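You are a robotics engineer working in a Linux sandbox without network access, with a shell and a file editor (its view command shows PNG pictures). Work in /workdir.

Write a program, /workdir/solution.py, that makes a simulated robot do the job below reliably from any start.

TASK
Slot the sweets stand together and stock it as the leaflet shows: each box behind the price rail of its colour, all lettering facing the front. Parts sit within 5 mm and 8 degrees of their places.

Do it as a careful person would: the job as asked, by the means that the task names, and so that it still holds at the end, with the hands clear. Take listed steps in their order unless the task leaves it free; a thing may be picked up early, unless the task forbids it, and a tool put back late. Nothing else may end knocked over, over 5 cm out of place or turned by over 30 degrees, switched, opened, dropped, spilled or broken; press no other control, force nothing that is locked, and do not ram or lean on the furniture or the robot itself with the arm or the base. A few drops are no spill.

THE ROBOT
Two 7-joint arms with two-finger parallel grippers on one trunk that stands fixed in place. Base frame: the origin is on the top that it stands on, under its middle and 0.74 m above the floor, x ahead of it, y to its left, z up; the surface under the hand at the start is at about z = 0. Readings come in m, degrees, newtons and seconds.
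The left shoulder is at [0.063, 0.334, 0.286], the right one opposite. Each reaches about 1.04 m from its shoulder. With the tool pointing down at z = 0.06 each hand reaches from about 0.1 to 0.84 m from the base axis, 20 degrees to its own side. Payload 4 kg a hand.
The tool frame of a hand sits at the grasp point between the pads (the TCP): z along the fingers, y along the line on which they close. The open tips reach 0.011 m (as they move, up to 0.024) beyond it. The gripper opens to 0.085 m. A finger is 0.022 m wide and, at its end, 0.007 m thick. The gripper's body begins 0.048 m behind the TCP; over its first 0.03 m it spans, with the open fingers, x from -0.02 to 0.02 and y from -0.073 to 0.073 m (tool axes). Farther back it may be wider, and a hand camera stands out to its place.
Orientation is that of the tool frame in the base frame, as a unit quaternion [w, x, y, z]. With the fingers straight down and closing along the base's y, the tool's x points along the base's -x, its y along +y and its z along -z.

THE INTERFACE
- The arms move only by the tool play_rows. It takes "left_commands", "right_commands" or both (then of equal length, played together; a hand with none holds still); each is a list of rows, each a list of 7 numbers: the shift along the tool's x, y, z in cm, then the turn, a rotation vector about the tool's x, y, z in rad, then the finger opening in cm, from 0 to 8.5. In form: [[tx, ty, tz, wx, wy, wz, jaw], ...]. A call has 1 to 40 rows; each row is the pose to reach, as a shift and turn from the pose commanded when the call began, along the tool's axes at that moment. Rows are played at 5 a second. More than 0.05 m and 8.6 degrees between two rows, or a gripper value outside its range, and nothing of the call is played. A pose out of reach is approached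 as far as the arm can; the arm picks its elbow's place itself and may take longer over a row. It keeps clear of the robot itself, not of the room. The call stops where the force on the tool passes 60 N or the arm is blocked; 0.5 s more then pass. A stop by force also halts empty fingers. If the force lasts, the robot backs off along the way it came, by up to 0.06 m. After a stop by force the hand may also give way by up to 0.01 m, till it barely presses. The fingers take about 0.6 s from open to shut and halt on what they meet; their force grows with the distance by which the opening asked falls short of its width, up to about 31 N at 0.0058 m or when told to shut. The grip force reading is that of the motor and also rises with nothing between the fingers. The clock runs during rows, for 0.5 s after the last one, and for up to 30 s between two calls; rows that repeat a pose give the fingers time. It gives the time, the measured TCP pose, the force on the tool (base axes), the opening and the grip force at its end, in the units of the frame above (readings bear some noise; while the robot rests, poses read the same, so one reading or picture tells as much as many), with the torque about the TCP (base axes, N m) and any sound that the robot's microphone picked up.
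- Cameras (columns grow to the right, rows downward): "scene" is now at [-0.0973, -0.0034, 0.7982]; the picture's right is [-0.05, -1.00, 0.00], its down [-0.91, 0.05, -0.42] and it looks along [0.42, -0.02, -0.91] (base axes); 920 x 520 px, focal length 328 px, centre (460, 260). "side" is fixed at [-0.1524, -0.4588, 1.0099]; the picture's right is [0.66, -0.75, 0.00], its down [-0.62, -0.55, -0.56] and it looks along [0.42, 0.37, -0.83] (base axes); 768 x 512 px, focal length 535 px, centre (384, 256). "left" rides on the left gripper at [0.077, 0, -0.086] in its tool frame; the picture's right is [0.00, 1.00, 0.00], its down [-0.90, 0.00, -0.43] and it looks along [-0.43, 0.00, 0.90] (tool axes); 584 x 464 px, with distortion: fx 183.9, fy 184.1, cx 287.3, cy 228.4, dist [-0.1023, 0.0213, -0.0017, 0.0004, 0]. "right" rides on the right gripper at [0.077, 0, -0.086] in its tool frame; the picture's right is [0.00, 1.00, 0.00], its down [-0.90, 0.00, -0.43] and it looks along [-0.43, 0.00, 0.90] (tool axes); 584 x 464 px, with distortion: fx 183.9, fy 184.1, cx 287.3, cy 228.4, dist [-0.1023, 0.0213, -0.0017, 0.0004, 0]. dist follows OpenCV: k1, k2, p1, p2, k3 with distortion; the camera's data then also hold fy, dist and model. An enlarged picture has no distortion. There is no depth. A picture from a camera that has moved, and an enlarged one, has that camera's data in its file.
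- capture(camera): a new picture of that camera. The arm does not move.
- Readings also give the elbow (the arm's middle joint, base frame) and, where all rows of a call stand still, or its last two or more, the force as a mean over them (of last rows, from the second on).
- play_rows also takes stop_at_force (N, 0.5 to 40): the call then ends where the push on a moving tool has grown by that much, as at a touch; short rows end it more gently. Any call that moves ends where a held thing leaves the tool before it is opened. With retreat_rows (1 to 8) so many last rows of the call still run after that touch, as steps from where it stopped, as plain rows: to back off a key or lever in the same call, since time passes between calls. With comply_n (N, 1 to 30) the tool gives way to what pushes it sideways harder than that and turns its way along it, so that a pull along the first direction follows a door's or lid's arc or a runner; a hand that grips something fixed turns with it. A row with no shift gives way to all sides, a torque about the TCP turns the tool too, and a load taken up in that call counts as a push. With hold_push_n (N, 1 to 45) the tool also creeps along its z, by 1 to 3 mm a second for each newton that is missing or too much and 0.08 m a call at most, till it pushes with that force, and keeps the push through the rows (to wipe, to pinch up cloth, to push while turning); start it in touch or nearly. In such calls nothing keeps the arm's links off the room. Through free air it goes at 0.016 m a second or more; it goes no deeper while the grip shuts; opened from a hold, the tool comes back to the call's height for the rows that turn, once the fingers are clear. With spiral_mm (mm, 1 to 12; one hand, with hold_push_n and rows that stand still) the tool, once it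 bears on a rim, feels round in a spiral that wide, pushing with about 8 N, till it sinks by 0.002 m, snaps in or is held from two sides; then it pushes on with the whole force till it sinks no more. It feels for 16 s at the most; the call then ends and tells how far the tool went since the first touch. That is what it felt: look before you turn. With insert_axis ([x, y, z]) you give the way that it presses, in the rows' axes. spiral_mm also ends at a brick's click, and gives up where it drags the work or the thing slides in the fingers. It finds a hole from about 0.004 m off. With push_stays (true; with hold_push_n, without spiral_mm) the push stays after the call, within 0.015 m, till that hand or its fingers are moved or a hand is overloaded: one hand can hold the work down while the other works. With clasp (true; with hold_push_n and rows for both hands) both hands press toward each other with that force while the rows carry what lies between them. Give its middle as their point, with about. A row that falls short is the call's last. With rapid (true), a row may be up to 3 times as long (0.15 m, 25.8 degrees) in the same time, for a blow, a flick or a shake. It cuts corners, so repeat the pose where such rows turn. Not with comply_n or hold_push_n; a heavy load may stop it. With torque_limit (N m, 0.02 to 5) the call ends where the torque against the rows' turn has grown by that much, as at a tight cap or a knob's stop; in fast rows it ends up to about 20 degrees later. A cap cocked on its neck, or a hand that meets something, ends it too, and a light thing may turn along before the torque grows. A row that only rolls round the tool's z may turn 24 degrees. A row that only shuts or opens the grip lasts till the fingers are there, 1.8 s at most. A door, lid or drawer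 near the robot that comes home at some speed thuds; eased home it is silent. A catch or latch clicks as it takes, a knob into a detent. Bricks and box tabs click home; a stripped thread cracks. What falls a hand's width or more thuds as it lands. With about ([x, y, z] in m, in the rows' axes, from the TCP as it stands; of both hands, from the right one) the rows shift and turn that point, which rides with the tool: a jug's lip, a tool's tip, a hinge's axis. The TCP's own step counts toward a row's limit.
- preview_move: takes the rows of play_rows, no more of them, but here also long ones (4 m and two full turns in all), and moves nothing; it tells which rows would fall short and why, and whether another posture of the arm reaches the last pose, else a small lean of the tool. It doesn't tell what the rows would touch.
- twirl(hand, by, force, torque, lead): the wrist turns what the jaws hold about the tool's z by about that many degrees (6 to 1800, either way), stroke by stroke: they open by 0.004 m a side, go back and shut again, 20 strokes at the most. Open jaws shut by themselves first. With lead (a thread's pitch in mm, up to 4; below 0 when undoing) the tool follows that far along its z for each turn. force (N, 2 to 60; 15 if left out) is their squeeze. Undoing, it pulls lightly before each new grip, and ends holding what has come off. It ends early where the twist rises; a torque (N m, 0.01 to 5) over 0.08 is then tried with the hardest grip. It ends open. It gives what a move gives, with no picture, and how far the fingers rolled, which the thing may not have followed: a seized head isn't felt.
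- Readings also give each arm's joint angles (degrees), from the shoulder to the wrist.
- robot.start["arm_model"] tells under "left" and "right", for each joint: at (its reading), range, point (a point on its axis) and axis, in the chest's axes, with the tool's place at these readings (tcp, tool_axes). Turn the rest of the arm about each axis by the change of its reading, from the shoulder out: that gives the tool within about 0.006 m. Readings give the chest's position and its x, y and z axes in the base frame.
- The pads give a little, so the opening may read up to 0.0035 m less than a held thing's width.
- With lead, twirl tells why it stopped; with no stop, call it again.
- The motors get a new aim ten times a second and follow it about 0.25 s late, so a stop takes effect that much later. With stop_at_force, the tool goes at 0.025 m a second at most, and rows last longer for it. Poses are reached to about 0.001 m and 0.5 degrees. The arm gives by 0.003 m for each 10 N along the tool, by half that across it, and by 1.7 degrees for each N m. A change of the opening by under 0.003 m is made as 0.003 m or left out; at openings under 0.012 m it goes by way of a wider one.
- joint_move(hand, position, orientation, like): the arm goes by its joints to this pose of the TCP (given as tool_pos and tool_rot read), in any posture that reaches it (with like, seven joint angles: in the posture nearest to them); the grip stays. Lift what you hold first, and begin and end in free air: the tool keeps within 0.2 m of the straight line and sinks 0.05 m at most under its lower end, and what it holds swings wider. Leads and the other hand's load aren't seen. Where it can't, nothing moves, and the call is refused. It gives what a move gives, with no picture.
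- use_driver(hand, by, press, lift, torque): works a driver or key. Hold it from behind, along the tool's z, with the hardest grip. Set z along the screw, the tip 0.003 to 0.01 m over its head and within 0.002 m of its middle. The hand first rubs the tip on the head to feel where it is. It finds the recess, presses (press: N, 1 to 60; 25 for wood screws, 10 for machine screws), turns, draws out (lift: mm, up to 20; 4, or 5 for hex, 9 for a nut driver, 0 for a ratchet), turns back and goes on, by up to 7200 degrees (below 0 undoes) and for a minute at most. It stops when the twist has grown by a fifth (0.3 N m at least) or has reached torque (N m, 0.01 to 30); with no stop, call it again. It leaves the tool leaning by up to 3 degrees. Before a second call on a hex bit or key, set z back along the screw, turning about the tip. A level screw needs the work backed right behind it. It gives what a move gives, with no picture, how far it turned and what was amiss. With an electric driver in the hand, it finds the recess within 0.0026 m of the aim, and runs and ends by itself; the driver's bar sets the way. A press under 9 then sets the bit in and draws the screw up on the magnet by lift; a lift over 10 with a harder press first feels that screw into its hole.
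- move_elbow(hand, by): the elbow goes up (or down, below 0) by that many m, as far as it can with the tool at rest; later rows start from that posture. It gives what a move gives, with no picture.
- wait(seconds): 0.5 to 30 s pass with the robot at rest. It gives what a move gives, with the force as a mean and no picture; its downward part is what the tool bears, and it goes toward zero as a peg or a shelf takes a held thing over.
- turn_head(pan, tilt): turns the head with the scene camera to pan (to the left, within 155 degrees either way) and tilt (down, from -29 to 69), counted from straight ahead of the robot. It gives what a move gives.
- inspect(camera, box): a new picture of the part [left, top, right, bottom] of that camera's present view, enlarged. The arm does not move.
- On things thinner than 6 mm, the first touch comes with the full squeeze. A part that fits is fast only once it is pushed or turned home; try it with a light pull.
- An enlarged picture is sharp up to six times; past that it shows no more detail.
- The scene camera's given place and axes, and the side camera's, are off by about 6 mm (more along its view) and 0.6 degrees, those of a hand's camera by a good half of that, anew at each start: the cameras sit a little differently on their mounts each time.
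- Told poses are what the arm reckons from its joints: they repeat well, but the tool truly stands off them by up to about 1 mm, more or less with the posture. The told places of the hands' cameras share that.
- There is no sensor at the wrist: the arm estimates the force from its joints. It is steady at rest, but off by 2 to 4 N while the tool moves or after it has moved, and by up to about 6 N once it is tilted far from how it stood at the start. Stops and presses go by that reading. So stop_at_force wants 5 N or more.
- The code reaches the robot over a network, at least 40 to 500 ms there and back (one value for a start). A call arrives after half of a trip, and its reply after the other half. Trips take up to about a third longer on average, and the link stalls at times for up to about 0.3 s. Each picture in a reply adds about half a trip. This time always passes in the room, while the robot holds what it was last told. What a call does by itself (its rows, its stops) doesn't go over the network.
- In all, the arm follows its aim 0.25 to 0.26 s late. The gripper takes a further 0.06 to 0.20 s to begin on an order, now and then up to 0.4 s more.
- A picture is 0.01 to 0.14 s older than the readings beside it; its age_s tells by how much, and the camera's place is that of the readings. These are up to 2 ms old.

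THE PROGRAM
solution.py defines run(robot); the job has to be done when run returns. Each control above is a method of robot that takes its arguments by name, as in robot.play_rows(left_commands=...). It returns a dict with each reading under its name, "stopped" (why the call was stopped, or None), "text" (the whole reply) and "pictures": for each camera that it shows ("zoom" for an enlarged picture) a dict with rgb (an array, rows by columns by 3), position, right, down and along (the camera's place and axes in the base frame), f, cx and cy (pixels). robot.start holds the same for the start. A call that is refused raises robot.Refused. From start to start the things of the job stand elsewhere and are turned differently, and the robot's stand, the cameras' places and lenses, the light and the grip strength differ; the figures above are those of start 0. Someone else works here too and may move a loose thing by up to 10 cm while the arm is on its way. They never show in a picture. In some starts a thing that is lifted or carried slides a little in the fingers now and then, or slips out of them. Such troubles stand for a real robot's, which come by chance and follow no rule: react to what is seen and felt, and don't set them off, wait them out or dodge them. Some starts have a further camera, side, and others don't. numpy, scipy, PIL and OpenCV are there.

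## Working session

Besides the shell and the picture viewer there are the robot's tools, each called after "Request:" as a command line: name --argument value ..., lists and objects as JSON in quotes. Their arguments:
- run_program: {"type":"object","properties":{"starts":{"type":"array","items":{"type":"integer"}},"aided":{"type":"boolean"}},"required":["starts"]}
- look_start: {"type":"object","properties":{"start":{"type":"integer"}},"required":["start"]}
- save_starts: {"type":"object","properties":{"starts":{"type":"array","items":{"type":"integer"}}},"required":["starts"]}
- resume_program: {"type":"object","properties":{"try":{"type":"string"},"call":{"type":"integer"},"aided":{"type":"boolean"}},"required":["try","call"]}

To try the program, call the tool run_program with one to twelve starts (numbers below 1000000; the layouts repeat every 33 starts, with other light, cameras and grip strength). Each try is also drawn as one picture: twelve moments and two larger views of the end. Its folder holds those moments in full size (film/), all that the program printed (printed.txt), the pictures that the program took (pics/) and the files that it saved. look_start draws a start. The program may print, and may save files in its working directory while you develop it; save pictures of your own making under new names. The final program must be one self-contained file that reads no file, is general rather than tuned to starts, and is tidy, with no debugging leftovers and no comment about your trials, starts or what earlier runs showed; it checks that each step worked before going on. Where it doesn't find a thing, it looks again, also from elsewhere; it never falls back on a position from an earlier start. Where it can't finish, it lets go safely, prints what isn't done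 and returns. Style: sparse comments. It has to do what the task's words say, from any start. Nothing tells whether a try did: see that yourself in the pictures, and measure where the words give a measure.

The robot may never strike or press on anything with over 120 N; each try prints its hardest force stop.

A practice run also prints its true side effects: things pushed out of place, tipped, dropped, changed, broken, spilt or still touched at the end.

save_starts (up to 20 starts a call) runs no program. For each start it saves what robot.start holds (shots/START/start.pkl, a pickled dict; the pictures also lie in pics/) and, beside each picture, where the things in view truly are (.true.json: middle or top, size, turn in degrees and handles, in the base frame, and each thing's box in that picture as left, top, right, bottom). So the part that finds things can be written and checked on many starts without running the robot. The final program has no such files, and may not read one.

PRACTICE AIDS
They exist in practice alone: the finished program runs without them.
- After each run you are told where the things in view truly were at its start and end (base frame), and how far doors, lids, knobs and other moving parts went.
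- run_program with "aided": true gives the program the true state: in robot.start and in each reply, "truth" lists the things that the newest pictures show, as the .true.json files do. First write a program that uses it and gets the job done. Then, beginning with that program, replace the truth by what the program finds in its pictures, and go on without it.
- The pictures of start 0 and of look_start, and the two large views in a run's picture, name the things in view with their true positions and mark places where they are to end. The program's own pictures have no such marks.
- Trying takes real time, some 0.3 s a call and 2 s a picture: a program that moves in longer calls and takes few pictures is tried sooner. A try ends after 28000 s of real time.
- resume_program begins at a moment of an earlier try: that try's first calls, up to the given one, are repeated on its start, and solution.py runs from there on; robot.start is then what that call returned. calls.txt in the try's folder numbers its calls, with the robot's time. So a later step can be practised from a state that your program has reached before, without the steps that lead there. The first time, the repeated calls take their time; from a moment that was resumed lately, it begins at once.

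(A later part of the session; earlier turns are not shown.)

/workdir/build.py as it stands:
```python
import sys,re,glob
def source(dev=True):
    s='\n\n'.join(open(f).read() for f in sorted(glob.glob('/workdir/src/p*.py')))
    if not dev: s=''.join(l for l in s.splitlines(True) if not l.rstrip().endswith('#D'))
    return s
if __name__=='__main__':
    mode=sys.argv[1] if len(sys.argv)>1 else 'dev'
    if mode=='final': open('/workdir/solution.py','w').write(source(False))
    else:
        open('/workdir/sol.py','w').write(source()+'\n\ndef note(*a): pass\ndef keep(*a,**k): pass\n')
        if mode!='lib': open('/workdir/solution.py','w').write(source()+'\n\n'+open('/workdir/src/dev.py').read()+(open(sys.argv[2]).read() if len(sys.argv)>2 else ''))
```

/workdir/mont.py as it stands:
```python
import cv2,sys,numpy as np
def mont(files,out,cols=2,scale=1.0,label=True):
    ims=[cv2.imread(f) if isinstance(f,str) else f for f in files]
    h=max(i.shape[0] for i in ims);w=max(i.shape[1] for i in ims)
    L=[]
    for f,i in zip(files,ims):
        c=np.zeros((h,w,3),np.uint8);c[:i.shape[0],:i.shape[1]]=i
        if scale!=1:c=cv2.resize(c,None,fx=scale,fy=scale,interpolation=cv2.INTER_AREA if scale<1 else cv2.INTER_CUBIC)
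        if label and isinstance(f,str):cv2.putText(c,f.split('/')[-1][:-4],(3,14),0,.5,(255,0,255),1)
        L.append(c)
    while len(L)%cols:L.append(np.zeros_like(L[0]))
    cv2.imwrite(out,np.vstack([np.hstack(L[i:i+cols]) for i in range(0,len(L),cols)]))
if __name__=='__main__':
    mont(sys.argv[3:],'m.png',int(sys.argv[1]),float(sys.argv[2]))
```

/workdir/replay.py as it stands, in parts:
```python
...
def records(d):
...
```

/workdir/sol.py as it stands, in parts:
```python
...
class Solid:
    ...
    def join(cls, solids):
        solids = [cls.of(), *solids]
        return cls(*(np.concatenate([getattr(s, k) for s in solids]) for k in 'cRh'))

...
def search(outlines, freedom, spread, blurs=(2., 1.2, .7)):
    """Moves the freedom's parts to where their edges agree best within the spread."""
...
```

```bash
cd /workdir && cat lg.sh; for d in runs/011_*; do echo "== $d"; grep -E "SETBACK|REFUSED|stop:|text:|ASIDE|out of reach|width" $d/log.txt | cut -c1-210 | head -30; done
```

```text
#!/bin/bash
# lg.sh run pattern
grep -E "$2" runs/$1/log.txt | sed -E 's/array\(//g; s/\]\)/]/g; s/np.float64//g; s/ +/ /g; s/\[ /[/g; s/ [0-9]+s\]/]/' | cut -c1-${3:-200}
== runs/011_start33
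[259 436s 1149s] plan right blue box left cost 9.3 at [212. -78.   0.  -0.  -0. 179.] G [ 0.  6. 59.] [ 0.   -0.26 -0.97] [ 0.   1.  -0.3] 44 0 25 ASIDE [160.    48.96   0.     0.     0.   180.  ]
[273 458s 1197s]   stop: play_rows stopped in row 7 (left hand): the force on the tool changed by as much as was asked; the commanded pose now lies on the row's line, as far along as th
== runs/011_start35
[207 394s 990s] SETBACK the red rail slipped out of the right hand
[209 396s 994s]   stop: joint_move stopped (right hand): the held thing left the tool; the commanded pose is now the measured one
== runs/011_start36
[211 362s 986s]   stop: play_rows stopped in row 9 (right hand): the force on the tool changed by as much as was asked; the commanded pose now lies on the row's line, as far along as t
[231 399s 1049s]   width 37.199999999999996
[233 401s 1052s] SETBACK the fingers did not close on the blue box
[263 451s 1161s] REFUSED joint_move it found no way there; nothing moved
[338 572s 1398s] REFUSED joint_move it found no way there; nothing moved
[381 634s 1508s] plan right red box right cost 23.3 at [ 178. -380.    0.    0.   -0.    8.] G [11.  0. 53.] [-0.5   0.   -0.87] [-0.9  0.   0.5] 54 0 25 ASIDE [ 213.1  -315.59    1.05   -0.16    0.15    9.79]
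[395 660s 1540s]   stop: play_rows stopped in row 7 (right hand): the force on the tool changed by as much as was asked; the commanded pose now lies on the row's line, as far along as t
[407 686s 1569s] REFUSED joint_move it found no way there; nothing moved
== runs/011_start37
[121 231s 649s] REFUSED joint_move it found no way there; nothing moved
== runs/011_start38
[298 511s 1293s] REFUSED joint_move it found no way there; nothing moved
[362 601s 1483s] plan right red box left cost 11.5 at [ 196. -390.   -0.   -0.    0.  172.] G [ 0. -6. 59.] [ 0.    0.26 -0.97] [0.  1.  0.3] 44 0 25 ASIDE [ 169.43 -214.3     0.62   -0.02    0.15  177.61]
== runs/011_start39
[145 265s 742s]   stop: play_rows stopped in row 6 (right hand): the held thing left the tool; the commanded pose is now the measured one
[145 265s 742s] SETBACK the yellow header slipped out of the right hand
== runs/011_start40
== runs/011_start41
[158 285s 814s]   stop: play_rows stopped in row 12 (right hand): the force on the tool changed by as much as was asked; the commanded pose now lies on the row's line, as far along as 
[180 321s 894s]   stop: play_rows stopped in row 9 (right hand): the force on the tool changed by as much as was asked; the commanded pose now lies on the row's line, as far along as t
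== runs/011_start42
[109 200s 596s] plan top shelf left cost 27.2 at [  80.  495.    3.    1.   -1. -103.] G [  0. -28.  24.] [ 0.    0.5  -0.87] [ 0.  -0.9 -0.5] 70 0 25 ASIDE [361.97 451.93  12.01  -0.03  -0.25  -8.37]
[121 227s 665s]   stop: joint_move stopped (left hand): the held thing left the tool; the commanded pose is now the measured one
[121 227s 665s]   text: ['heard: thud']
[121 227s 665s] SETBACK the white shelf slipped out of the left hand
[142 271s 760s] plan top shelf left cost 28.1 at [ 63. 418.   4.   9. -12.  68.] G [ 0. 84. 27.] [ 0.   -0.71 -0.71] [ 0.   0.7 -0.7] 70 0 25 ASIDE [361.97 451.93  12.01  -0.03  -0.25  -8.37]
[153 300s 810s] plan top shelf left cost 25.1 at [ 66. 418.   7.   9. -13.  68.] G [ 0. 84. 27.] [ 0.   -0.71 -0.71] [ 0.   0.7 -0.7] 70 0 25 ASIDE [361.97 451.93  12.01  -0.03  -0.25  -8.37]
[163 327s 851s] plan top shelf left cost 25.7 at [ 65. 418.   6.   9. -13.  68.] G [ 0. 84. 27.] [ 0.   -0.71 -0.71] [ 0.   0.7 -0.7] 70 0 25 ASIDE [361.97 451.93  12.01  -0.03  -0.25  -8.37]
[173 355s 895s] plan top shelf left cost 25.5 at [ 65. 418.   6.   9. -13.  68.] G [ 0. 84. 27.] [ 0.   -0.71 -0.71] [ 0.   0.7 -0.7] 70 0 25 ASIDE [361.97 451.93  12.01  -0.03  -0.25  -8.37]
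[183 380s 953s] plan top shelf left cost 25.0 at [ 65. 418.   7.   9. -13.  68.] G [ 0. 84. 27.] [ 0.   -0.71 -0.71] [ 0.   0.7 -0.7] 70 0 25 ASIDE [361.97 451.93  12.01  -0.03  -0.25  -8.37]
[193 406s 1003s] plan top shelf left cost 25.4 at [ 66. 418.   6.   9. -13.  68.] G [ 0. 84. 27.] [ 0.   -0.71 -0.71] [ 0.   0.7 -0.7] 70 0 25 ASIDE [361.97 451.93  12.01  -0.03  -0.25  -8.37]
[203 434s 1047s] plan top shelf left cost 25.2 at [ 66. 418.   7.   9. -13.  68.] G [ 0. 68. 27.] [ 0.   -0.71 -0.71] [ 0.   0.7 -0.7] 70 0 25 ASIDE [361.97 451.93  12.01  -0.03  -0.25  -8.37]
[213 461s 1092s] plan top shelf left cost 25.3 at [ 65. 418.   7.   9. -13.  68.] G [ 0. 84. 27.] [ 0.   -0.71 -0.71] [ 0.   0.7 -0.7] 70 0 25 ASIDE [361.97 451.93  12.01  -0.03  -0.25  -8.37]
[223 488s 1136s] SETBACK there is no hold on a white shelf
[223 488s 1139s] plan top shelf left cost 25.3 at [ 65. 418.   6.   9. -13.  68.] G [ 0. 84. 27.] [ 0.   -0.71 -0.71] [ 0.   0.7 -0.7] 70 0 25 ASIDE [361.97 451.93  12.01  -0.03  -0.25  -8.37]
[233 514s 1189s] plan top shelf left cost 25.4 at [ 65. 418.   6.  10. -12.  68.] G [ 0. 84. 27.] [ 0.   -0.71 -0.71] [ 0.   0.7 -0.7] 70 0 25 ASIDE [361.97 451.93  12.01  -0.03  -0.25  -8.37]
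[243 539s 1233s] plan top shelf left cost 25.5 at [ 66. 418.   6.   9. -13.  68.] G [ 0. 84. 27.] [ 0.   -0.71 -0.71] [ 0.   0.7 -0.7] 70 0 25 ASIDE [361.97 451.93  12.01  -0.03  -0.25  -8.37]
[253 566s 1270s] plan top shelf left cost 25.7 at [ 65. 418.   6.   9. -13.  68.] G [ 0. 84. 27.] [ 0.   -0.71 -0.71] [ 0.   0.7 -0.7] 70 0 25 ASIDE [361.97 451.93  12.01  -0.03  -0.25  -8.37]
[263 592s 1315s] plan top shelf left cost 25.4 at [ 66. 418.   6.  10. -13.  68.] G [ 0. 84. 27.] [ 0.   -0.71 -0.71] [ 0.   0.7 -0.7] 70 0 25 ASIDE [361.97 451.93  12.01  -0.03  -0.25  -8.37]
[273 619s 1365s] plan top shelf left cost 25.5 at [ 65. 418.   6.  10. -13.  68.] G [ 0. 84. 27.] [ 0.   -0.71 -0.71] [ 0.   0.7 -0.7] 70 0 25 ASIDE [361.97 451.93  12.01  -0.03  -0.25  -8.37]
[283 645s 1411s] plan top shelf left cost 25.0 at [ 65. 418.   6.   9. -13.  68.] G [ 0. 84. 27.] [ 0.   -0.71 -0.71] [ 0.   0.7 -0.7] 70 0 25 ASIDE [361.97 451.93  12.01  -0.03  -0.25  -8.37]
[293 672s 1456s] plan top shelf left cost 25.2 at [ 65. 418.   7.   9. -13.  68.] G [ 0. 84. 27.] [ 0.   -0.71 -0.71] [ 0.   0.7 -0.7] 70 0 25 ASIDE [361.97 451.93  12.01  -0.03  -0.25  -8.37]
[303 698s 1492s] SETBACK there is no hold on a white shelf
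[303 698s 1494s] plan top shelf left cost 25.4 at [ 65. 418.   7.   9. -13.  68.] G [ 0. 84. 27.] [ 0.   -0.71 -0.71] [ 0.   0.7 -0.7] 70 0 25 ASIDE [361.97 451.93  12.01  -0.03  -0.25  -8.37]
[313 724s 1530s] plan top shelf left cost 25.5 at [ 66. 418.   7.   9. -13.  68.] G [ 0. 84. 27.] [ 0.   -0.71 -0.71] [ 0.   0.7 -0.7] 70 0 25 ASIDE [361.97 451.93  12.01  -0.03  -0.25  -8.37]
[323 750s 1565s] plan top shelf left cost 25.4 at [ 65. 418.   6.   9. -13.  68.] G [ 0. 84. 27.] [ 0.   -0.71 -0.71] [ 0.   0.7 -0.7] 70 0 25 ASIDE [361.97 451.93  12.01  -0.03  -0.25  -8.37]
[333 776s 1601s] plan top shelf left cost 25.3 at [ 65. 418.   7.   9. -13.  68.] G [ 0. 84. 27.] [ 0.   -0.71 -0.71] [ 0.   0.7 -0.7] 70 0 25 ASIDE [361.97 451.93  12.01  -0.03  -0.25  -8.37]
[343 803s 1637s] plan top shelf left cost 26.1 at [ 65. 418.   6.   9. -13.  68.] G [ 0. 84. 27.] [ 0.   -0.71 -0.71] [ 0.   0.7 -0.7] 70 0 25 ASIDE [361.97 451.93  12.01  -0.03  -0.25  -8.37]
[353 829s 1672s] plan top shelf left cost 25.1 at [ 65. 419.   6.   9. -13.  68.] G [ 0. 84. 27.] [ 0.   -0.71 -0.71] [ 0.   0.7 -0.7] 70 0 25 ASIDE [361.97 451.93  12.01  -0.03  -0.25  -8.37]
[363 855s 1710s] plan top shelf left cost 25.9 at [ 66. 418.   7.   9. -13.  68.] G [ 0. 84. 27.] [ 0.   -0.71 -0.71] [ 0.   0.7 -0.7] 70 0 25 ASIDE [361.97 451.93  12.01  -0.03  -0.25  -8.37]
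[373 882s 1745s] plan top shelf left cost 25.7 at [ 66. 418.   7.   9. -13.  68.] G [ 0. 84. 27.] [ 0.   -0.71 -0.71] [ 0.   0.7 -0.7] 70 0 25 ASIDE [361.97 451.93  12.01  -0.03  -0.25  -8.37]
== runs/011_start44
[248 401s 1068s] plan right blue box right cost 13.8 at [250. 151.   0.   0.  -0. 177.] G [ 0.  0. 59.] [ 0.  0. -1.] [ 0. -1.  0.] 37 0 25 ASIDE [193.46  40.38   1.02   0.02   0.24 171.92]
[262 429s 1111s]   stop: play_rows stopped in row 7 (right hand): the force on the tool changed by as much as was asked; the commanded pose now lies on the row's line, as far along as t
== runs/011_start46
== runs/011_start48
[91 162s 489s] plan middle shelf left cost 33.6 at [ 197.  395.   11.   -0.   -1. -157.] G [  0. -80.  28.] [ 0.    0.5  -0.87] [0.  0.9 0.5] 64 0 25 ASIDE [358.53 424.3   11.93  -0.26  -0.31  22.12]
[106 195s 576s]   stop: play_rows stopped in row 7 (left hand): the force on the tool changed by as much as was asked; the commanded pose now lies on the row's line, as far along as th
```

```bash
cd /workdir && tail -n 32 runs/011_start35/log.txt | cut -c1-260; echo; grep -n -A30 "plan header" runs/011_start39/log.txt | cut -c1-260 | head -70
```

```text
During handling of the above exception, another exception occurred:

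Traceback (most recent call last):
  File "solution.py", line 1893, in run
    try: _run(_Rec(robot))
         ~~~~^^^^^^^^^^^^^
  File "solution.py", line 1851, in run
    job.fill(seat)
    ~~~~~~~~^^^^^^
  File "solution.py", line 1842, in fill
    self.recover(setback)
    ~~~~~~~~~~~~^^^^^^^^^
  File "solution.py", line 1831, in recover
    self.hunt()
    ~~~~~~~~~^^
  File "solution.py", line 1446, in hunt
    if not self.review(self.overview(*spot) if spot else self.scene_views()):
                                                         ~~~~~~~~~~~~~~~~^^
  File "solution.py", line 1417, in scene_views
    self.rest(arm)
    ~~~~~~~~~^^^^^
  File "solution.py", line 1269, in rest
    self.go(arm, arm.rest(lean))
    ~~~~~~~^^^^^^^^^^^^^^^^^^^^^
  File "solution.py", line 1257, in go
    body.swing(arm, postures[0])
    ~~~~~~~~~~^^^^^^^^^^^^^^^^^^
  File "solution.py", line 838, in swing
    raise Setback(f'the {arm.name} arm was stopped on its way')
<run_path>.Setback: the right arm was stopped on its way

[209 396s 994s] end

142:[136 249s 714s] plan header right cost 2.8 at [ 309. -565.    6.    0.   -0.  -17.] G [ 0.  0. 62.] [ 0.  0. -1.] [0. 1. 0.] 22 0 25 
143-[138 254s 721s] route right 160 1 0 [-44.  20.   0. 121.  -0.  39. 116.] joints
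144-[140 258s 728s]   track yellow header [ 0.99 41.37] [-1.31  0.4  -0.08  0.12 -0.12 -0.2 ]
145-[140 258s 728s]   track green rail [ 0.77 18.4 ] [-1.04 -0.85 -0.09 -0.01 -0.54 -0.42]
146-[140 258s 728s] keep 38 pick None
147-[144 263s 737s]   gripped 4.7 [2.  1.5 0.9] [ 0.09 -0.46 -0.04  0.13  0.12  0.04]
148-[145 265s 742s]   stop: play_rows stopped in row 6 (right hand): the held thing left the tool; the commanded pose is now the measured one
149-[145 265s 742s] SETBACK the yellow header slipped out of the right hand
150-[146 265s 744s] keep 39 dropped [ 306.9  -564.1   127.8   144.99  106.52    0.27]
151-[146 265s 744s] route right 0 1 0 [  0. -25.   0.  70.   0. 105.  90.] joints
152-[149 270s 756s]   track green rail [ 0.93 27.84] [ 1.62  0.75 -0.12  0.15 -0.05  0.43]
153-[149 270s 756s]   track red box [ 0.97 52.39] [ 0.29 -0.15  0.21  0.03  0.04  0.72]
154-[149 270s 756s]   track red box [ 1. 35.] [-0.01  0.11 -0.01  0.01  0.03 -0.19]
155-[149 270s 756s]   track green box [ 1. 35.] [-0.07  0.08  0.03  0.04  0.05  0.17]
156-[149 270s 756s]   track blue box [ 0.93 33.49] [ 2.14 -1.24  0.03 -0.01  0.02 -0.93]
157-[149 270s 757s] found yellow header [ 309.7 -563.9    5.6    0.    -0.1  -17.4] 36
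158-[149 270s 757s] keep 40 stock []
159-[149 270s 757s] keep 41 stock []
160:[149 270s 757s] plan header right cost 2.8 at [ 310. -564.    6.    0.   -0.  -17.] G [ 0.  0. 62.] [ 0.  0. -1.] [0. 1. 0.] 22 0 25 
161-[150 272s 760s] route right 0 1 0 [-43.  20.   0. 121.  -0.  39. 116.] joints
162-[152 277s 766s]   track yellow header [ 0.99 45.6 ] [-0.84  0.32  0.27  0.   -0.6  -0.17]
163-[152 277s 766s]   track green rail [ 0.76 18.21] [-1.1  -0.84 -0.08 -0.01 -0.56 -0.41]
164-[152 277s 766s] keep 42 pick None
165-[156 282s 776s]   gripped 4.7 [-0.7  0.4  1.3] [-0.13 -0.76  0.16  0.27  0.09 -0.02]
166-[157 284s 780s] route right 0 1 160 [19. 17.  0. 88. -0. 75. 71.] joints
167-[161 290s 793s]   anchor [  0.97 646.09   0.86   0.01]
168-[161 290s 794s]   sight whole [-0.35 -0.06 -0.04  0.02  0.14 -0.  ] play [ 0.75  1.16  0.59  0.06 -0.68  0.15] leans [ 0.01 -0.01] spare 0.4 error [ 1.64 -0.25 58.59 -0.57  0.03 -0.27]
169-[161 290s 794s] keep 43 sight [  0.88  16.72   0.9  490.5 ]
170-[161 290s 794s] keep 44 sight [  0.     0.     0.94 824.59]
171-[162 293s 798s]     align [-0.16  0.27  0.46]
172-[163 295s 803s]     entered [-0.08 -0.1  14.81 -2.26  0.05  0.03] lag -0.2 [-0.1  0.  -0.3]
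173-[164 298s 811s]     pushed [-0.58  0.1   0.2  -0.24  0.13 -0.13] [0.9 0.4 0.7]
174-[168 301s 817s]   anchor [  0.97 645.67   0.44   0.02]
175-[168 301s 817s]   sight whole [-0.21 -0.14  0.11  0.04  0.17 -0.02] play [ 0.21  0.25  0.08 -0.06 -0.7   0.04] leans [ 0.04 -0.15] spare -0.0 error [ 1.06  0.06 -0.22  0.01 -0.54  0.06]
176-[168 301s 817s] keep 45 sight [  1.    39.     0.87 532.74]
177-[168 301s 817s] keep 46 sight [  1.    49.     0.94 812.54]
178-[168 301s 817s] PLACED header [ 1.06  0.06 -0.22  0.01 -0.54  0.06] 1.0
179-[168 301s 817s] plan blue rail right cost 15.9 at [ 179. -528.   10.   -0.   -0.  -17.] G [ 0. -6. 38.] [ 0.    0.26 -0.97] [0.  1.  0.3] 20 4 25 
180-[170 305s 822s] route right 50 1 50 [-72.  20.   0. 131. -13.  42. 155.] joints
181-[173 311s 832s]   track blue rail [ 1. 36.] [ 3.02  0.01  0.37  0.01 -0.12  0.12]
182-[173 311s 832s]   track red rail [ 1.  23.8] [ 2.05  0.19 -0.11 -0.    1.11 -0.  ]
183-[173 311s 832s] keep 47 pick None
184-[177 316s 839s]   gripped 3.9 [2.7 0.3 1.7] [-0.02 -0.08  0.34  0.19  0.03  0.09]
185-[178 318s 843s] route right 0 1 50 [  9.   9.  -0. 118. -19.  48.  94.] joints
186-[182 324s 857s]   anchor [  0.96 614.56   0.22   0.  ]
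187-[182 324s 857s]   sight whole [ 0.69  0.05 -0.43 -0.02  0.08  0.11] play [ 5.14  1.79  1.57 -0.04 -0.98 -0.21] leans [ 0.02 -0.08] spare 0.0 error [ 1.31  4.25 59.76 -1.08 -3.93  0.01]
188-[182 324s 857s] keep 48 sight [  0.91  21.     0.93 368.95]
189-[182 324s 857s] keep 49 sight [  0.73  27.36   0.95 762.32]
190-[184 330s 875s]     entered [-0.4   2.09  8.32  2.49 -4.03 -0.04] lag 0.3 [2.  0.6 0.2]
```

View /workdir/runs/011_start35/film.png

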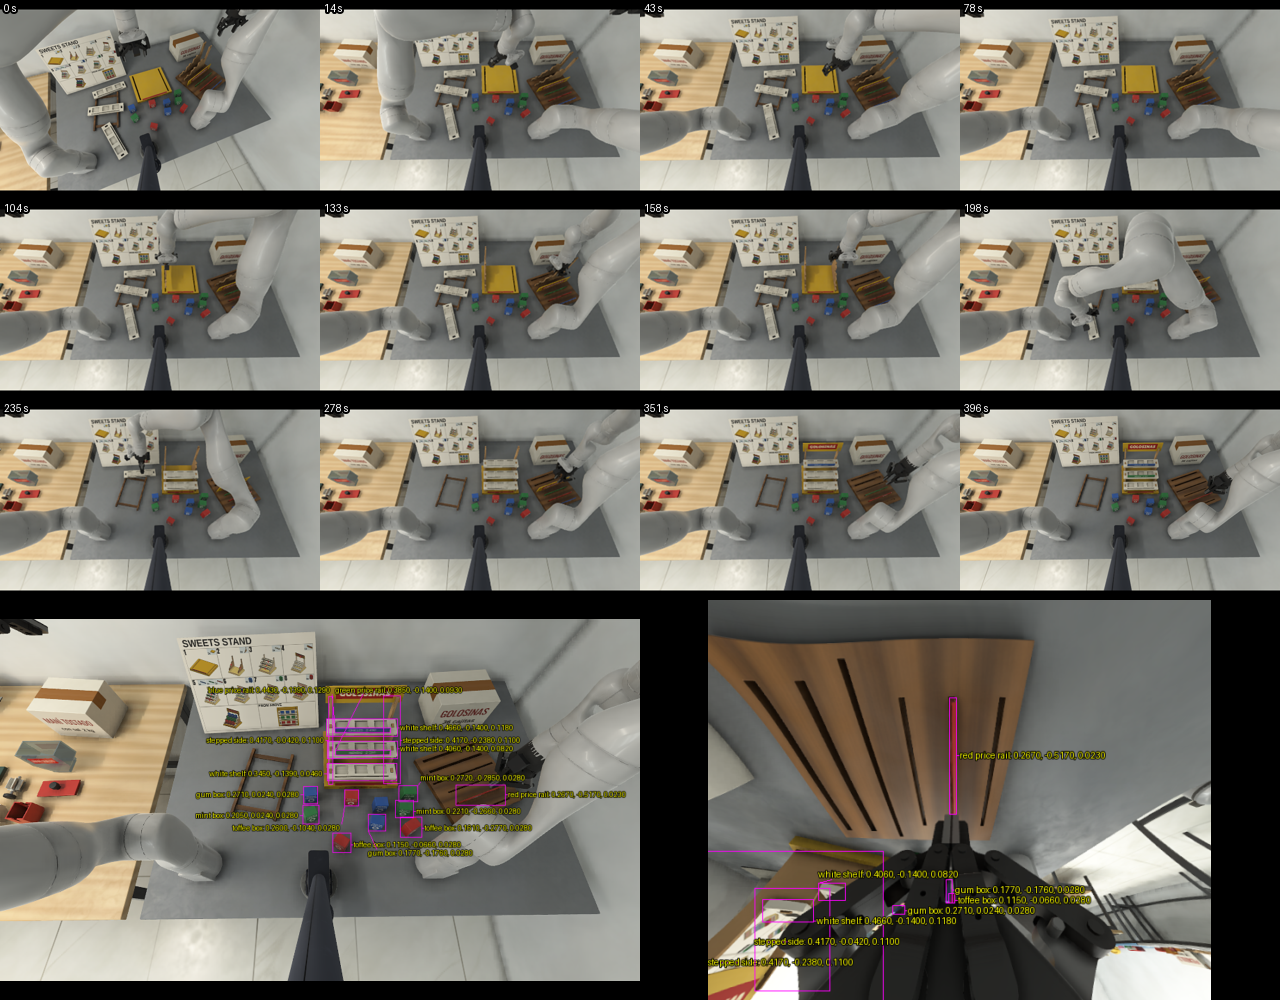

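```bash
cd /workdir && grep -n -B2 -A12 "plan red rail" runs/011_start35/log.txt | cut -c1-260; cat replay.py | head -60; python3 - <<'E'
import replay,numpy as np
np.set_printoptions(suppress=True,precision=3,linewidth=200)
for run,a,b,h in(('011_start35',202,210,'right'),('011_start39',142,147,'right'),('011_start42',113,123,'left')):
    R=replay.records('runs/'+run)
    n=0
    print('=====',run)
    for name,k,r in R[1:]:
        if 'refused' in r: continue
        n+=1
        if a<=n<=b:
            print(n,name,r.get('t'),r.get(h+'_tool_pos'),r.get(h+'_grip_width'),r.get(h+'_gripper_force'),r.get(h+'_ft_force'),r.get('stopped'), len(k.get(h+'_commands',[])))
E
```

```text
205-[198 378s 964s] keep 53 sight [  0.89  31.23   0.94 651.05]
206-[198 378s 964s] PLACED green rail [ 0.2   0.12 -0.82 -0.17  0.57 -0.05] 0.9
207:[198 378s 964s] plan red rail right cost 15.6 at [ 267. -516.   10.    0.   -1.   20.] G [ 0. -6. 38.] [ 0.    0.26 -0.97] [ 0.  -1.  -0.3] 20 0 25 
208-[200 383s 969s] route right 50 1 0 [-49.  25.   0. 121.  -8.  48. -14.] rows 13
209-[202 386s 976s]   track red rail [ 0.82 39.53] [ 0.33 -1.84  0.19 -0.01  0.14 -0.1 ]
210-[202 386s 976s] keep 54 pick None
211-[206 392s 986s]   gripped 3.9 [-0.3 -1.5  0.4] [-0.58 -0.02 -0.27 -0.26 -0.03 -0.2 ]
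212-[207 394s 990s] SETBACK the red rail slipped out of the right hand
213-[208 394s 992s] keep 55 dropped [ 269.2  -522.9   108.5  -139.6    97.16   17.95]
214-[208 394s 992s] route right 0 1 0 [  0. -25.   0.  70.   0. 105. -90.] joints
215-[209 396s 994s]   stop: joint_move stopped (right hand): the held thing left the tool; the commanded pose is now the measured one
216-[209 396s 994s] Traceback (most recent call last):
217-  File "solution.py", line 1836, in fill
218-    plan = self.fetch(seat)
219-  File "solution.py", line 1621, in fetch
"""python3 replay.py runs/NNN_startS [maxcall]: runs the present code against the recorded replies, in out/"""
import sys,os,pickle,glob,cv2,shutil,types
sys.path.insert(0,'/workdir')
import build
class Diverged(BaseException): pass
def records(d):
    f=open(d+'/replies.pkl','rb'); out=[]
    while True:
        try: out.append(pickle.load(f))
        except EOFError: break
    pics=sorted(p for p in glob.glob(d+'/pics/*.png'))
    for name,k,r in out:
        for c,p in r.get('pictures',{}).items():
            m=[x for x in pics if x.endswith('_'+c+'.png')]
            if m: p['file']=m[0]; pics.remove(m[0])
    return out
def load(r):
    r=dict(r)
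    if 'pictures' in r: r['pictures']={c:dict(p,rgb=cv2.imread(p['file'])[...,::-1].copy()) for c,p in r['pictures'].items() if 'file' in p}
    return r
class Replay:
    class Refused(Exception): pass
    def __init__(s,d,limit=1e9):
        s.rec=records(os.path.abspath(d)); s.start=load(s.rec[0][2]); s.i=0; s.limit=limit
    def __getattr__(s,name):
        def f(**k):
            s.i+=1
            # moves that the new code leaves out or adds are passed over
            while name in('inspect','capture') and s.i<len(s.rec) and s.rec[s.i][0] not in('inspect','capture') and LOOSE: s.i+=1
            if s.i>=len(s.rec) or s.i>s.limit: raise Diverged('end of record')
            if s.rec[s.i][0]!=name: raise Diverged(f'{s.i}: {name} but recorded {s.rec[s.i][0]}')
            r=s.rec[s.i][2]
            if 'refused' in r: raise s.Refused(r['refused'])
            return load(r)
        return f
LOOSE=False
def module(dev=True):
    m=types.ModuleType('solm'); src=build.source()+'\n\n'+(open('/workdir/src/dev.py').read() if dev else 'def note(*a): pass\ndef keep(*a,**k): pass\n')
    fn='/tmp/solm%d.py'%os.getpid(); open(fn,'w').write(src); sys.modules['solm']=m; exec(compile(src,fn,'exec'),m.__dict__); return m
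def fresh():
    shutil.rmtree('/workdir/out',ignore_errors=True); os.makedirs('/workdir/out'); os.chdir('/workdir/out')
def views(m,d):
    """all enlarged pictures of a run as (call, camera name, View), and the Body"""
    R=Replay(d); body=m.Body(R); out=[]; n=0
    for name,k,r in R.rec[1:]:
        if 'refused' in r: continue
        n+=1
        if 'left_tool_pos' in r:
            for a in body.arms: a.read(r)
        if name=='inspect': out.append((n,k['camera'],m.View(load(r)['pictures']['zoom'],body.cameras[k['camera']],*body.blockers())))
    return out,body
if __name__=='__main__':
    R=Replay(sys.argv[1],int(sys.argv[2]) if len(sys.argv)>2 else 1e9); fresh(); m=module(); m.run(R)
===== 011_start35
202 inspect None None None None None None 0
203 preview_move None None None None None None 2
204 play_rows 388.1 [0.2701, -0.5234, 0.0961] 0.02 0.0 [-0.6, -0.2, 0.6] None 1
205 play_rows 390.9 [0.2698, -0.5227, 0.0477] 0.02 0.0 [-0.3, -1.4, 0.1] None 10
206 play_rows 392.2 [0.2699, -0.5228, 0.048] 0.0039 21.7 [-0.3, -1.5, 0.4] None 1
207 play_rows 394.3 [0.2692, -0.5229, 0.1085] 0.0 20.7 [-0.7, -0.8, -0.6] None 6
208 inspect None None None None None None 0
209 joint_move 395.7 [0.2694, -0.5228, 0.1081] 0.0 20.9 [-0.6, -0.9, -0.5] stopped (right hand): the held thing left the tool; the commanded pose is now the measured one 0
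===== 011_start39
142 play_rows 259.4 [0.3071, -0.5631, 0.1155] 0.0218 0.0 [0.5, 0.5, 0.7] None 1
143 play_rows 262.1 [0.3074, -0.5636, 0.0676] 0.0218 0.0 [1.4, 1.0, 1.2] None 10
144 play_rows 263.2 [0.3072, -0.5636, 0.0678] 0.0047 38.1 [2.0, 1.5, 0.9] None 1
145 play_rows 265.2 [0.3069, -0.5641, 0.1278] 0.0 32.3 [-0.7, -1.2, -0.7] stopped in row 6 (right hand): the held thing left the tool; the commanded pose is now the measured one 6
146 inspect None None None None None None 0
147 joint_move 269.7 [0.2594, -0.3285, 0.6218] 0.0 32.7 [1.0, -1.4, 0.7] None 0
===== 011_start42
113 joint_move 213.7 [0.0508, 0.5019, 0.0862] 0.0704 0.1 [2.3, 3.2, 2.0] None 0
114 inspect None None None None None None 0
115 preview_move None None None None None None 3
116 play_rows 215.0 [0.051, 0.501, 0.0737] 0.0704 0.1 [-0.2, -0.4, -0.1] None 1
117 play_rows 217.7 [0.0523, 0.5008, 0.0249] 0.0704 0.0 [-0.1, 1.3, 2.6] None 10
118 play_rows 219.2 [0.0522, 0.5006, 0.0259] 0.0561 24.8 [0.4, 0.5, 2.8] None 1
119 play_rows 221.1 [0.0504, 0.5018, 0.086] 0.0561 24.9 [-0.4, 1.0, -1.4] None 6
120 play_rows 224.3 [0.0502, 0.5009, 0.186] 0.0561 24.6 [0.4, 0.9, -1.0] None 4
121 joint_move 227.1 [0.0653, 0.4757, 0.2727] 0.0 17.4 [1.2, 0.7, 3.1] stopped (left hand): the held thing left the tool; the commanded pose is now the measured one 0
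122 inspect None None None None None None 0
123 joint_move 232.5 [0.2592, 0.3284, 0.6209] 0.0 18.4 [0.5, 0.4, -0.7] None 0
```

```bash
cd /workdir && python3 - <<'E'
import re,glob,numpy as np
for d in sorted(glob.glob('runs/011_*')):
    print('==',d); cur=''
    for l in open(d+'/log.txt'):
        if '] plan ' in l: cur=' '.join(l.split('] plan ')[1].split()[:4])
        m=re.search(r'play \[([^\]]*)\]',l)
        if m:
            v=np.array(m.group(1).split(),float)
            if abs(v[:3]).max()>4.5 or abs(v[3:]).max()>3: print('  play',l.split(']')[0],cur,v)
        m=re.search(r'track (\w+ \w+) \[([^\]]*)\] \[([^\]]*)\]',l)
        if m:
            s=np.array(m.group(2).split(),float); v=np.array(m.group(3).split(),float)
            if s[0]<.5 or abs(v[:3]).max()>7: print('  track',l.split(']')[0],cur,'|',m.group(1),s,v)
        m=re.search(r'anchor \[([^\]]*)\]',l)
        if m:
            v=np.array(m.group(1).split(),float)
            if v[0]<.7 or v[2]>2.5: print('  anchor',l.split(']')[0],cur,v)
        m=re.search(r'PLACED (.*) \[([^\]]*)\] (.*)',l)
        if m:
            v=np.array(m.group(2).split(),float)
            if abs(v[:3]).max()>2.2 or abs(v[3:]).max()>3 or float(m.group(3))<.6: print('  placed',l.split(']')[0],m.group(1),v,m.group(3))
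        m=re.search(r'pushed \[([^\]]*)\]',l)
        if m:
            v=np.array(m.group(1).split(),float)
            if v[2]>2.2: print('  pushed',l.split(']')[0],cur,v)
        if ' found ' in l and int(l[1:].split()[0])>35: print('  ',l.strip())
E
```

```text
== runs/011_start33
  play [48 95s 302s left side right cost [-0.13 -0.52 -0.66 -4.28  0.2  -0.01]
  anchor [77 137s 428s right side right cost [  0.83 127.19   2.9    0.16]
  anchor [91 158s 484s lowest shelf right cost [ 0.77 81.6   2.76  0.09]
  anchor [121 207s 648s middle shelf right cost [9.1000e-01 2.9493e+02 2.8000e+00 8.0000e-02]
  anchor [135 229s 704s top shelf right cost [9.4000e-01 4.7604e+02 2.6200e+00 3.0000e-02]
  anchor [142 240s 736s top shelf right cost [9.5000e-01 4.7556e+02 2.5600e+00 1.6000e-01]
  anchor [156 265s 781s header left cost 6.8 [9.6000e-01 6.7004e+02 2.7000e+00 8.0000e-02]
  track [168 287s 821s blue rail left cost | red rail [ 1. 29.] [ 1.    8.3  -0.19  0.02  0.21 -0.47]
  play [197 332s 917s green rail left cost [ 4.74  0.17 -0.44  0.14 -0.17  0.04]
  play [204 342s 956s green rail left cost [ 2.96  0.39  0.78 -0.03 -3.77  0.46]
  placed [204 342s 956s green rail [ 1.26 -0.79  0.39 -0.11 -3.81  0.06] 0.92
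== runs/011_start35
  play [82 178s 483s lowest shelf right cost [0.3  0.23 5.28 0.08 0.21 0.12]
  play [177 343s 873s blue rail right cost [-0.51 -0.25 -0.8   0.08 -3.31 -0.01]
  placed [177 343s 873s blue rail [-0.71  0.12 -1.06 -0.04 -3.37 -0.05] 0.78
== runs/011_start36
  anchor [90 171s 512s lowest shelf left cost [  0.79 103.24   3.44   0.5 ]
  anchor [103 189s 563s middle shelf left cost [  0.9  302.66   3.29   0.64]
  anchor [111 203s 612s middle shelf left cost [  0.88 297.69   3.59   0.53]
  anchor [126 228s 672s top shelf right cost [  0.93 498.79   3.46   0.59]
  play [174 304s 834s blue rail right cost [-0.49  0.43 -1.05  0.22 -4.82 -0.04]
  placed [174 304s 834s blue rail [-0.19  0.64 -1.03  0.19 -4.72  0.03] 0.87
  pushed [212 364s 990s red rail right cost [ 0.22  0.43  2.4   0.56 -0.2   0.23]
  track [235 402s 1056s left blue box left | blue box [0. 0.] [-0. -0.  0. -0. -0.  0.]
   [236 402s 1057s] found blue box [ 211.6 -314.9    0.6   -0.    -0.    10. ] 18
   [263 451s 1161s] REFUSED joint_move it found no way there; nothing moved
   [338 572s 1398s] REFUSED joint_move it found no way there; nothing moved
   [407 686s 1569s] REFUSED joint_move it found no way there; nothing moved
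== runs/011_start37
   [121 231s 649s] REFUSED joint_move it found no way there; nothing moved
== runs/011_start38
  play [173 302s 853s blue rail right cost [ 0.1  -0.45 -0.48  0.31 -4.75  0.04]
  placed [173 302s 853s blue rail [-0.25  0.2  -0.57  0.12 -4.9   0.08] 0.81
   [298 511s 1293s] REFUSED joint_move it found no way there; nothing moved
== runs/011_start39
  play [41 91s 270s left side right cost [ 0.87  0.75  4.96  0.26  0.35 -0.14]
  play [63 128s 378s right side right cost [ 0.    0.82  5.11  0.19  0.1  -0.29]
   [149 270s 757s] found yellow header [ 309.7 -563.9    5.6    0.    -0.1  -17.4] 36
  play [182 324s 857s blue rail right cost [ 5.14  1.79  1.57 -0.04 -0.98 -0.21]
  play [189 336s 899s blue rail right cost [-0.62 -0.5  -0.47  0.18 -3.72  0.15]
  placed [189 336s 899s blue rail [-0.35  0.19 -0.97  0.16 -3.66  0.06] 0.9
  play [224 391s 1030s red rail right cost [ 5.07  1.93  0.14 -0.28  0.5  -0.37]
  play [231 402s 1057s red rail right cost [ 0.53 -0.12  0.18 -0.04 -3.37 -0.14]
  placed [231 402s 1058s red rail [ 1.01 -0.2   0.13  0.01 -3.24 -0.01] 0.91
  play [370 629s 1493s middle red box left [-0.12 -0.78  6.32  0.09  0.46 -0.06]
== runs/011_start40
== runs/011_start41
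  play [126 233s 697s top shelf right cost [-0.5  -0.48  5.4   0.02 -0.11  0.06]
  pushed [150 272s 781s header right cost 1.5 [ 0.09  0.11  4.86 -0.61 -0.08  0.17]
  pushed [180 321s 894s blue rail right cost [ 0.13  0.45  4.27  0.42 -4.02  0.15]
  play [190 334s 950s blue rail right cost [-0.2   0.77 -1.26  0.16 -5.12 -0.  ]
  placed [190 334s 950s blue rail [-0.02  0.59 -0.81  0.17 -5.14  0.05] 0.9
  play [243 427s 1160s left blue box right [-1.33 -0.3   9.66  0.25 -0.43 -0.04]
  pushed [246 433s 1180s left blue box right [ 0.47 -0.21  2.36 -0.12 -0.26 -0.31]
  track [330 564s 1421s right green box left | green box [0.15 8.  ] [-3.72 -9.04  0.04 -0.    0.   -0.59]
   [331 564s 1423s] found green box [ 407.5 -310.6    0.6    0.    -0.   -14.7] 24
== runs/011_start42
  anchor [89 169s 502s lowest shelf left cost [ 0.7  81.71  2.9   0.38]
  anchor [102 190s 557s middle shelf left cost [  0.9  277.     3.23   0.45]
  anchor [109 200s 594s middle shelf left cost [  0.89 276.07   2.73   0.48]
   [142 271s 757s] found white shelf [ 62.7 417.9   4.3   8.6 -12.1  68. ] 13
  track [146 284s 780s top shelf left cost | white shelf [ 0.44 99.65] [ 1.53 -2.89  1.7  -0.22 -0.15  0.1 ]
   [153 300s 808s] found white shelf [ 65.6 418.1   6.7   9.1 -12.8  68. ] 15
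  track [156 311s 823s top shelf left cost | white shelf [ 0.44 98.26] [-0.25 -0.44 -0.44 -0.26  0.99  0.19]
   [163 327s 849s] found white shelf [ 65.2 418.3   5.8   9.5 -12.6  67.8] 14
  track [166 339s 865s top shelf left cost | white shelf [ 0.43 97.17] [-0.3  -0.57  0.33 -0.65  0.83  0.32]
   [173 355s 893s] found white shelf [ 65.4 418.2   5.9   9.4 -12.6  67.8] 15
  track [176 365s 916s top shelf left cost | white shelf [ 0.42 95.34] [-0.   -0.6   0.49 -0.61  0.85  0.33]
   [183 380s 950s] found white shelf [ 65.5 418.1   6.8   9.4 -13.1  67.9] 14
  track [186 390s 974s top shelf left cost | white shelf [ 0.44 98.42] [-0.25 -0.67 -0.34 -0.36  1.05  0.18]
   [193 406s 1000s] found white shelf [ 65.5 418.3   6.4   9.3 -12.8  67.9] 15
  track [196 417s 1017s top shelf left cost | white shelf [ 0.43 96.38] [-0.05 -0.73 -0.15 -0.41  1.14  0.26]
   [203 434s 1044s] found white shelf [ 65.5 417.9   7.2   9.1 -13.2  68. ] 14
  track [206 445s 1062s top shelf left cost | white shelf [ 0.46 98.02] [ 0.01 -0.38 -0.99 -0.08  0.9   0.07]
   [213 461s 1089s] found white shelf [ 65.2 418.3   6.6   9.3 -12.9  67.9] 15
  track [216 472s 1107s top shelf left cost | white shelf [ 0.43 96.51] [-0.3  -0.95 -0.24 -0.3   1.2   0.17]
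   [223 488s 1136s] found white shelf [ 65.3 418.    6.3   9.2 -12.7  67.9] 15
  track [226 498s 1156s top shelf left cost | white shelf [ 0.44 98.1 ] [ 0.09 -0.86  0.08 -0.45  0.67  0.25]
   [233 514s 1186s] found white shelf [ 65.1 418.1   5.6   9.5 -12.3  67.8] 15
  track [236 524s 1205s top shelf left cost | white shelf [ 0.43 95.51] [ 0.35 -0.85  0.66 -0.79  0.56  0.41]
   [243 539s 1230s] found white shelf [ 65.6 418.1   6.3   9.1 -12.8  68. ] 14
  track [246 550s 1246s top shelf left cost | white shelf [ 0.43 97.1 ] [-0.15 -0.55  0.32 -0.28  0.84  0.18]
   [253 566s 1268s] found white shelf [ 65.4 418.    6.1   9.3 -12.9  67.9] 14
  track [256 576s 1283s top shelf left cost | white shelf [ 0.43 96.18] [-0.11 -0.3   0.27 -0.39  0.9   0.15]
   [263 592s 1312s] found white shelf [ 65.5 418.    6.1   9.6 -12.6  67.8] 15
  track [266 603s 1331s top shelf left cost | white shelf [ 0.44 97.47] [ 0.15 -0.35  0.23 -0.71  0.81  0.36]
   [273 619s 1362s] found white shelf [ 65.1 418.2   6.2   9.5 -12.9  67.9] 15
  track [276 629s 1378s top shelf left cost | white shelf [ 0.43 95.93] [-0.13 -0.74  0.32 -0.48  0.91  0.27]
   [283 645s 1408s] found white shelf [ 65.4 418.2   6.4   9.3 -12.6  67.9] 16
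  track [286 656s 1425s top shelf left cost | white shelf [ 0.43 97.43] [-0.33 -0.71 -0.01 -0.54  0.98  0.28]
   [293 672s 1453s] found white shelf [ 65.3 417.9   6.5   9.4 -12.8  67.9] 15
  track [296 683s 1468s top shelf left cost | white shelf [ 0.44 99.19] [ 0.04 -0.59 -0.2  -0.46  1.1   0.24]
   [303 698s 1492s] found white shelf [ 65.5 418.2   6.6   9.2 -13.   68. ] 14
  track [306 708s 1505s top shelf left cost | white shelf [ 0.42 95.41] [-0.25 -0.43 -0.08 -0.22  1.13  0.15]
   [313 724s 1527s] found white shelf [ 65.7 418.1   6.7   9.2 -13.1  68. ] 14
  track [316 735s 1541s top shelf left cost | white shelf [ 0.44 98.48] [-0.32 -0.35 -0.22 -0.28  0.99  0.11]
   [323 750s 1563s] found white shelf [ 65.3 417.9   6.2   9.4 -12.7  67.9] 14
  track [326 760s 1576s top shelf left cost | white shelf [ 0.43 97.47] [ 0.07 -0.58  0.04 -0.46  1.16  0.27]
   [333 776s 1598s] found white shelf [ 65.5 418.2   6.7   9.2 -13.   68. ] 15
  track [336 787s 1613s top shelf left cost | white shelf [ 0.44 98.73] [-0.37 -0.62 -0.28 -0.28  0.92  0.14]
   [343 803s 1634s] found white shelf [ 65.2 418.1   5.7   9.4 -12.7  67.9] 15
  track [346 814s 1649s top shelf left cost | white shelf [ 0.43 95.65] [ 0.36 -0.85  0.66 -0.53  1.06  0.26]
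   [353 829s 1670s] found white shelf [ 65.4 418.5   6.5   9.4 -12.8  67.9] 14
  track [356 839s 1683s top shelf left cost | white shelf [ 0.42 94.57] [-0.37 -0.9  -0.11 -0.43  1.07  0.18]
   [363 855s 1708s] found white shelf [ 65.7 418.3   6.7   9.3 -13.4  68. ] 15
  track [366 866s 1722s top shelf left cost | white shelf [ 0.44 98.13] [-0.24 -0.75 -0.12 -0.15  1.55  0.12]
   [373 882s 1742s] found white shelf [ 65.9 418.2   6.8   9.1 -13.2  68. ] 15
  track [376 894s 1756s top shelf left cost | white shelf [ 0.43 96.67] [-0.27 -0.13 -0.27 -0.06  1.27  0.08]
   [383 910s 1777s] found white shelf [ 65.4 418.1   6.3   9.3 -12.6  67.9] 15
== runs/011_start44
== runs/011_start46
  pushed [44 99s 310s left side right cost [ 0.34  0.43  3.22 -0.06 -0.5  -0.11]
  placed [57 114s 369s left side [-0.29  0.4  -2.21 -0.05  0.35 -0.03] 0.82
  anchor [101 190s 611s lowest shelf right cost [7.200e-01 9.719e+01 2.860e+00 8.000e-02]
  track [148 270s 801s header left cost 6.7 | green rail [ 0.73 15.39] [-0.22  7.21 -0.12 -0.02 -0.25 -0.66]
  anchor [165 294s 853s header left cost 6.7 [9.5000e-01 6.9488e+02 3.0900e+00 5.6000e-01]
  placed [165 294s 853s header [ 2.37 -0.9  -1.16  0.06 -1.99  0.08] 0.89
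  anchor [177 312s 889s blue rail left cost [9.5000e-01 6.8458e+02 3.1700e+00 5.4000e-01]
  anchor [184 323s 920s blue rail left cost [9.4000e-01 6.4462e+02 2.7700e+00 4.8000e-01]
  play [184 323s 920s blue rail left cost [-2.89 -0.58 -0.41 -0.09 -3.54  0.46]
  placed [184 323s 920s blue rail [-0.45 -0.41 -0.63 -0.12 -3.66 -0.  ] 0.94
  anchor [197 344s 978s green rail left cost [9.3000e-01 5.5962e+02 3.0000e+00 5.5000e-01]
  play [197 344s 978s green rail left cost [ 5.3  -0.89  0.48  0.2  -1.26 -0.22]
  anchor [204 356s 1019s green rail left cost [  0.92 539.35   2.85   0.56]
== runs/011_start48
  pushed [166 285s 804s header right cost 3.5 [-0.38  0.32  2.24 -0.07  0.01 -0.01]
  play [269 445s 1157s middle blue box right [-0.89  1.91  6.42  0.11  0.79 -0.08]
```

```bash
cd /workdir && ls runs/011_start42/k*.jpg | sed -n 28,42p; sed -n '/plan left blue box/,+40p' runs/011_start36/log.txt | cut -c1-220 | head -40; python3 mont.py 3 0.75 $(ls runs/011_start42/k*.jpg | sed -n 29,40p)
```

```text
runs/011_start42/k028_102_sight.jpg
runs/011_start42/k029_102_sight.jpg
runs/011_start42/k030_109_sight.jpg
runs/011_start42/k031_109_sight.jpg
runs/011_start42/k032_114_pick.jpg
runs/011_start42/k033_122_dropped.jpg
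runs/011_start42/k034_125_stock.jpg
runs/011_start42/k035_125_stock.jpg
runs/011_start42/k036_127_stock.jpg
runs/011_start42/k037_130_stock.jpg
runs/011_start42/k038_133_stock.jpg
runs/011_start42/k039_135_stock.jpg
runs/011_start42/k040_139_stock.jpg
runs/011_start42/k041_142_stock.jpg
runs/011_start42/k042_146_pick.jpg
[222 375s 1023s] plan left blue box left cost 6.9 at [ 259. -269.   -0.    0.   -0.    9.] G [ 0.  0. 56.] [ 0.  0. -1.] [-1.  0.  0.] 54 0 25 
[222 375s 1023s] route right 0 1 0 [  0. -25.   0.  70.   0. 105. -90.] joints
[224 382s 1030s] route left 0 2 0 [72. 53.  0. 58.  0. 69. 99.] joints
[227 394s 1043s]   track blue box [ 1. 34.] [ 2.27 -2.43  1.6  -0.01 -0.    0.76]
[227 394s 1043s] keep 60 pick None
[231 399s 1049s]   width 37.199999999999996
[233 401s 1052s] SETBACK the fingers did not close on the blue box
[233 401s 1052s] plan left blue box left cost 1.8 at [ 261. -271.    2.    0.   -0.   10.] G [ 0.  0. 56.] [ 0.  0. -1.] [-1.  0.  0.] 54 0 25 
[235 402s 1056s]   track blue box [0. 0.] [-0. -0.  0. -0. -0.  0.]
[235 402s 1056s] keep 61 pick None
[236 402s 1057s] found blue box [ 211.6 -314.9    0.6   -0.    -0.    10. ] 18
[236 402s 1057s] keep 62 stock []
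[236 402s 1058s] plan left blue box left cost 4.8 at [ 251. -137.    1.    0.    0.    8.] G [ 0.  0. 56.] [ 0.  0. -1.] [-1.  0.  0.] 47 0 25 
[237 405s 1060s] route left 0 1 0 [ 68.  38.   0.  90.   0.  52. 104.] rows 5
[239 407s 1064s]   track blue box [ 1. 29.] [-1.73 -1.09  0.26 -0.03  0.01  1.04]
[239 407s 1064s] keep 63 pick None
[243 412s 1072s]   gripped 39.7 [ 0.9 -1.4  2.9] [ 0.19  0.26 -0.63  0.11 -0.   -0.  ]
[245 415s 1082s] route left 50 1 50 [ 51.  54.   0.  34.  -0.  92. 130.] joints
[248 420s 1096s]   sight whole [ 1.42 -0.28 -0.5   0.02  0.09  0.59] play [-0.5   0.16  1.47 -0.04  0.4   0.02] leans [0.07 0.11] spare 0.0 error [-0.39  0.34 59.28 -0.    0.73 -0.3 ]
[248 420s 1096s] keep 64 sight [  0.97  37.04   0.95 258.05]
[250 426s 1113s]     entered [ 0.04 -0.09  2.28  0.    0.2   0.21] lag -0.2 [ 0.  -1.9  2.3]
[251 427s 1116s]     pushed [ 0.07 -0.51 -0.32 -0.11  0.09  0.21] [-0.6 -2.5  3.8]
[254 429s 1124s]   sight whole [-0.07 -0.34 -0.5   0.03  0.06  0.15] play [-0.05 -0.29  0.78  0.03  0.01 -0.29] leans [0.06 0.1 ] spare 0.0 error [ 0.   -0.36  0.23  0.06  0.1  -0.19]
[254 429s 1124s] keep 65 sight [  0.94  29.     0.93 343.16]
[254 429s 1124s] PLACED left blue box [ 0.   -0.36  0.23  0.06  0.1  -0.19] 0.94
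[254 429s 1124s] plan middle blue box left cost 10.1 at [ 212. -315.    1.   -0.   -0.   10.] G [ 6.  0. 56.] [-0.26  0.   -0.97] [ 1.   0.  -0.3] 54 0 25 
[255 431s 1127s] route left 0 1 0 [ 69.  61.   0.  43. -15.  79. -76.] joints
[257 442s 1145s]   track blue box [ 0.95 51.36] [ 1.34 -0.89  0.47 -0.15  0.16 -0.2 ]
[257 442s 1145s] keep 66 pick None
[261 448s 1154s]   gripped 39.7 [-1.5 -1.8  2.6] [ 0.12 -0.11 -0.17 -0.03 -0.19  0.05]
[263 451s 1160s] route left 50 1 50 [ 60.  54.   0.  35.  13.  83. 119.] joints
[263 451s 1161s] REFUSED joint_move it found no way there; nothing moved
[264 455s 1169s] route left 0 1 0 [ 60.  54.   0.  35.  13.  83. 119.] rows 13
[266 458s 1177s]   sight whole [ 0.24 -0.28 -0.18 -0.02  0.1  -0.06] play [-2.16 -0.03  0.99 -0.02  0.18  0.02] leans [0.04 0.04] spare 0.0 error [-2.18 -0.34 59.47 -0.14 -0.13  0.06]
[266 458s 1177s] keep 67 sight [  0.98  31.22   0.89 235.79]
[268 464s 1189s]     entered [-0.42 -0.18  2.57 -0.16 -0.09  0.1 ] lag 0.1 [ 0.2 -1.2  1.9]
[269 465s 1192s]     resync [-0.9  -0.39 -1.71 -0.18  0.09 -0.05]
[269 465s 1192s]     pushed [-0.32  0.22  1.07 -0.16 -0.09  0.1 ] [-0.1 -1.1  5.8]
[271 468s 1197s]     resync [ 1.62 -0.    1.01  0.    0.   -0.  ]
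[272 468s 1198s]   sight whole [ 0.25 -0.19 -0.26  0.06  0.08  0.06] play [ 0.76 -0.18  1.05  0.03  0.25 -0.19] leans [-0.08  0.06] spare 0.0 error [ 0.6  -0.02  0.74  0.06  0.15 -0.15]
```

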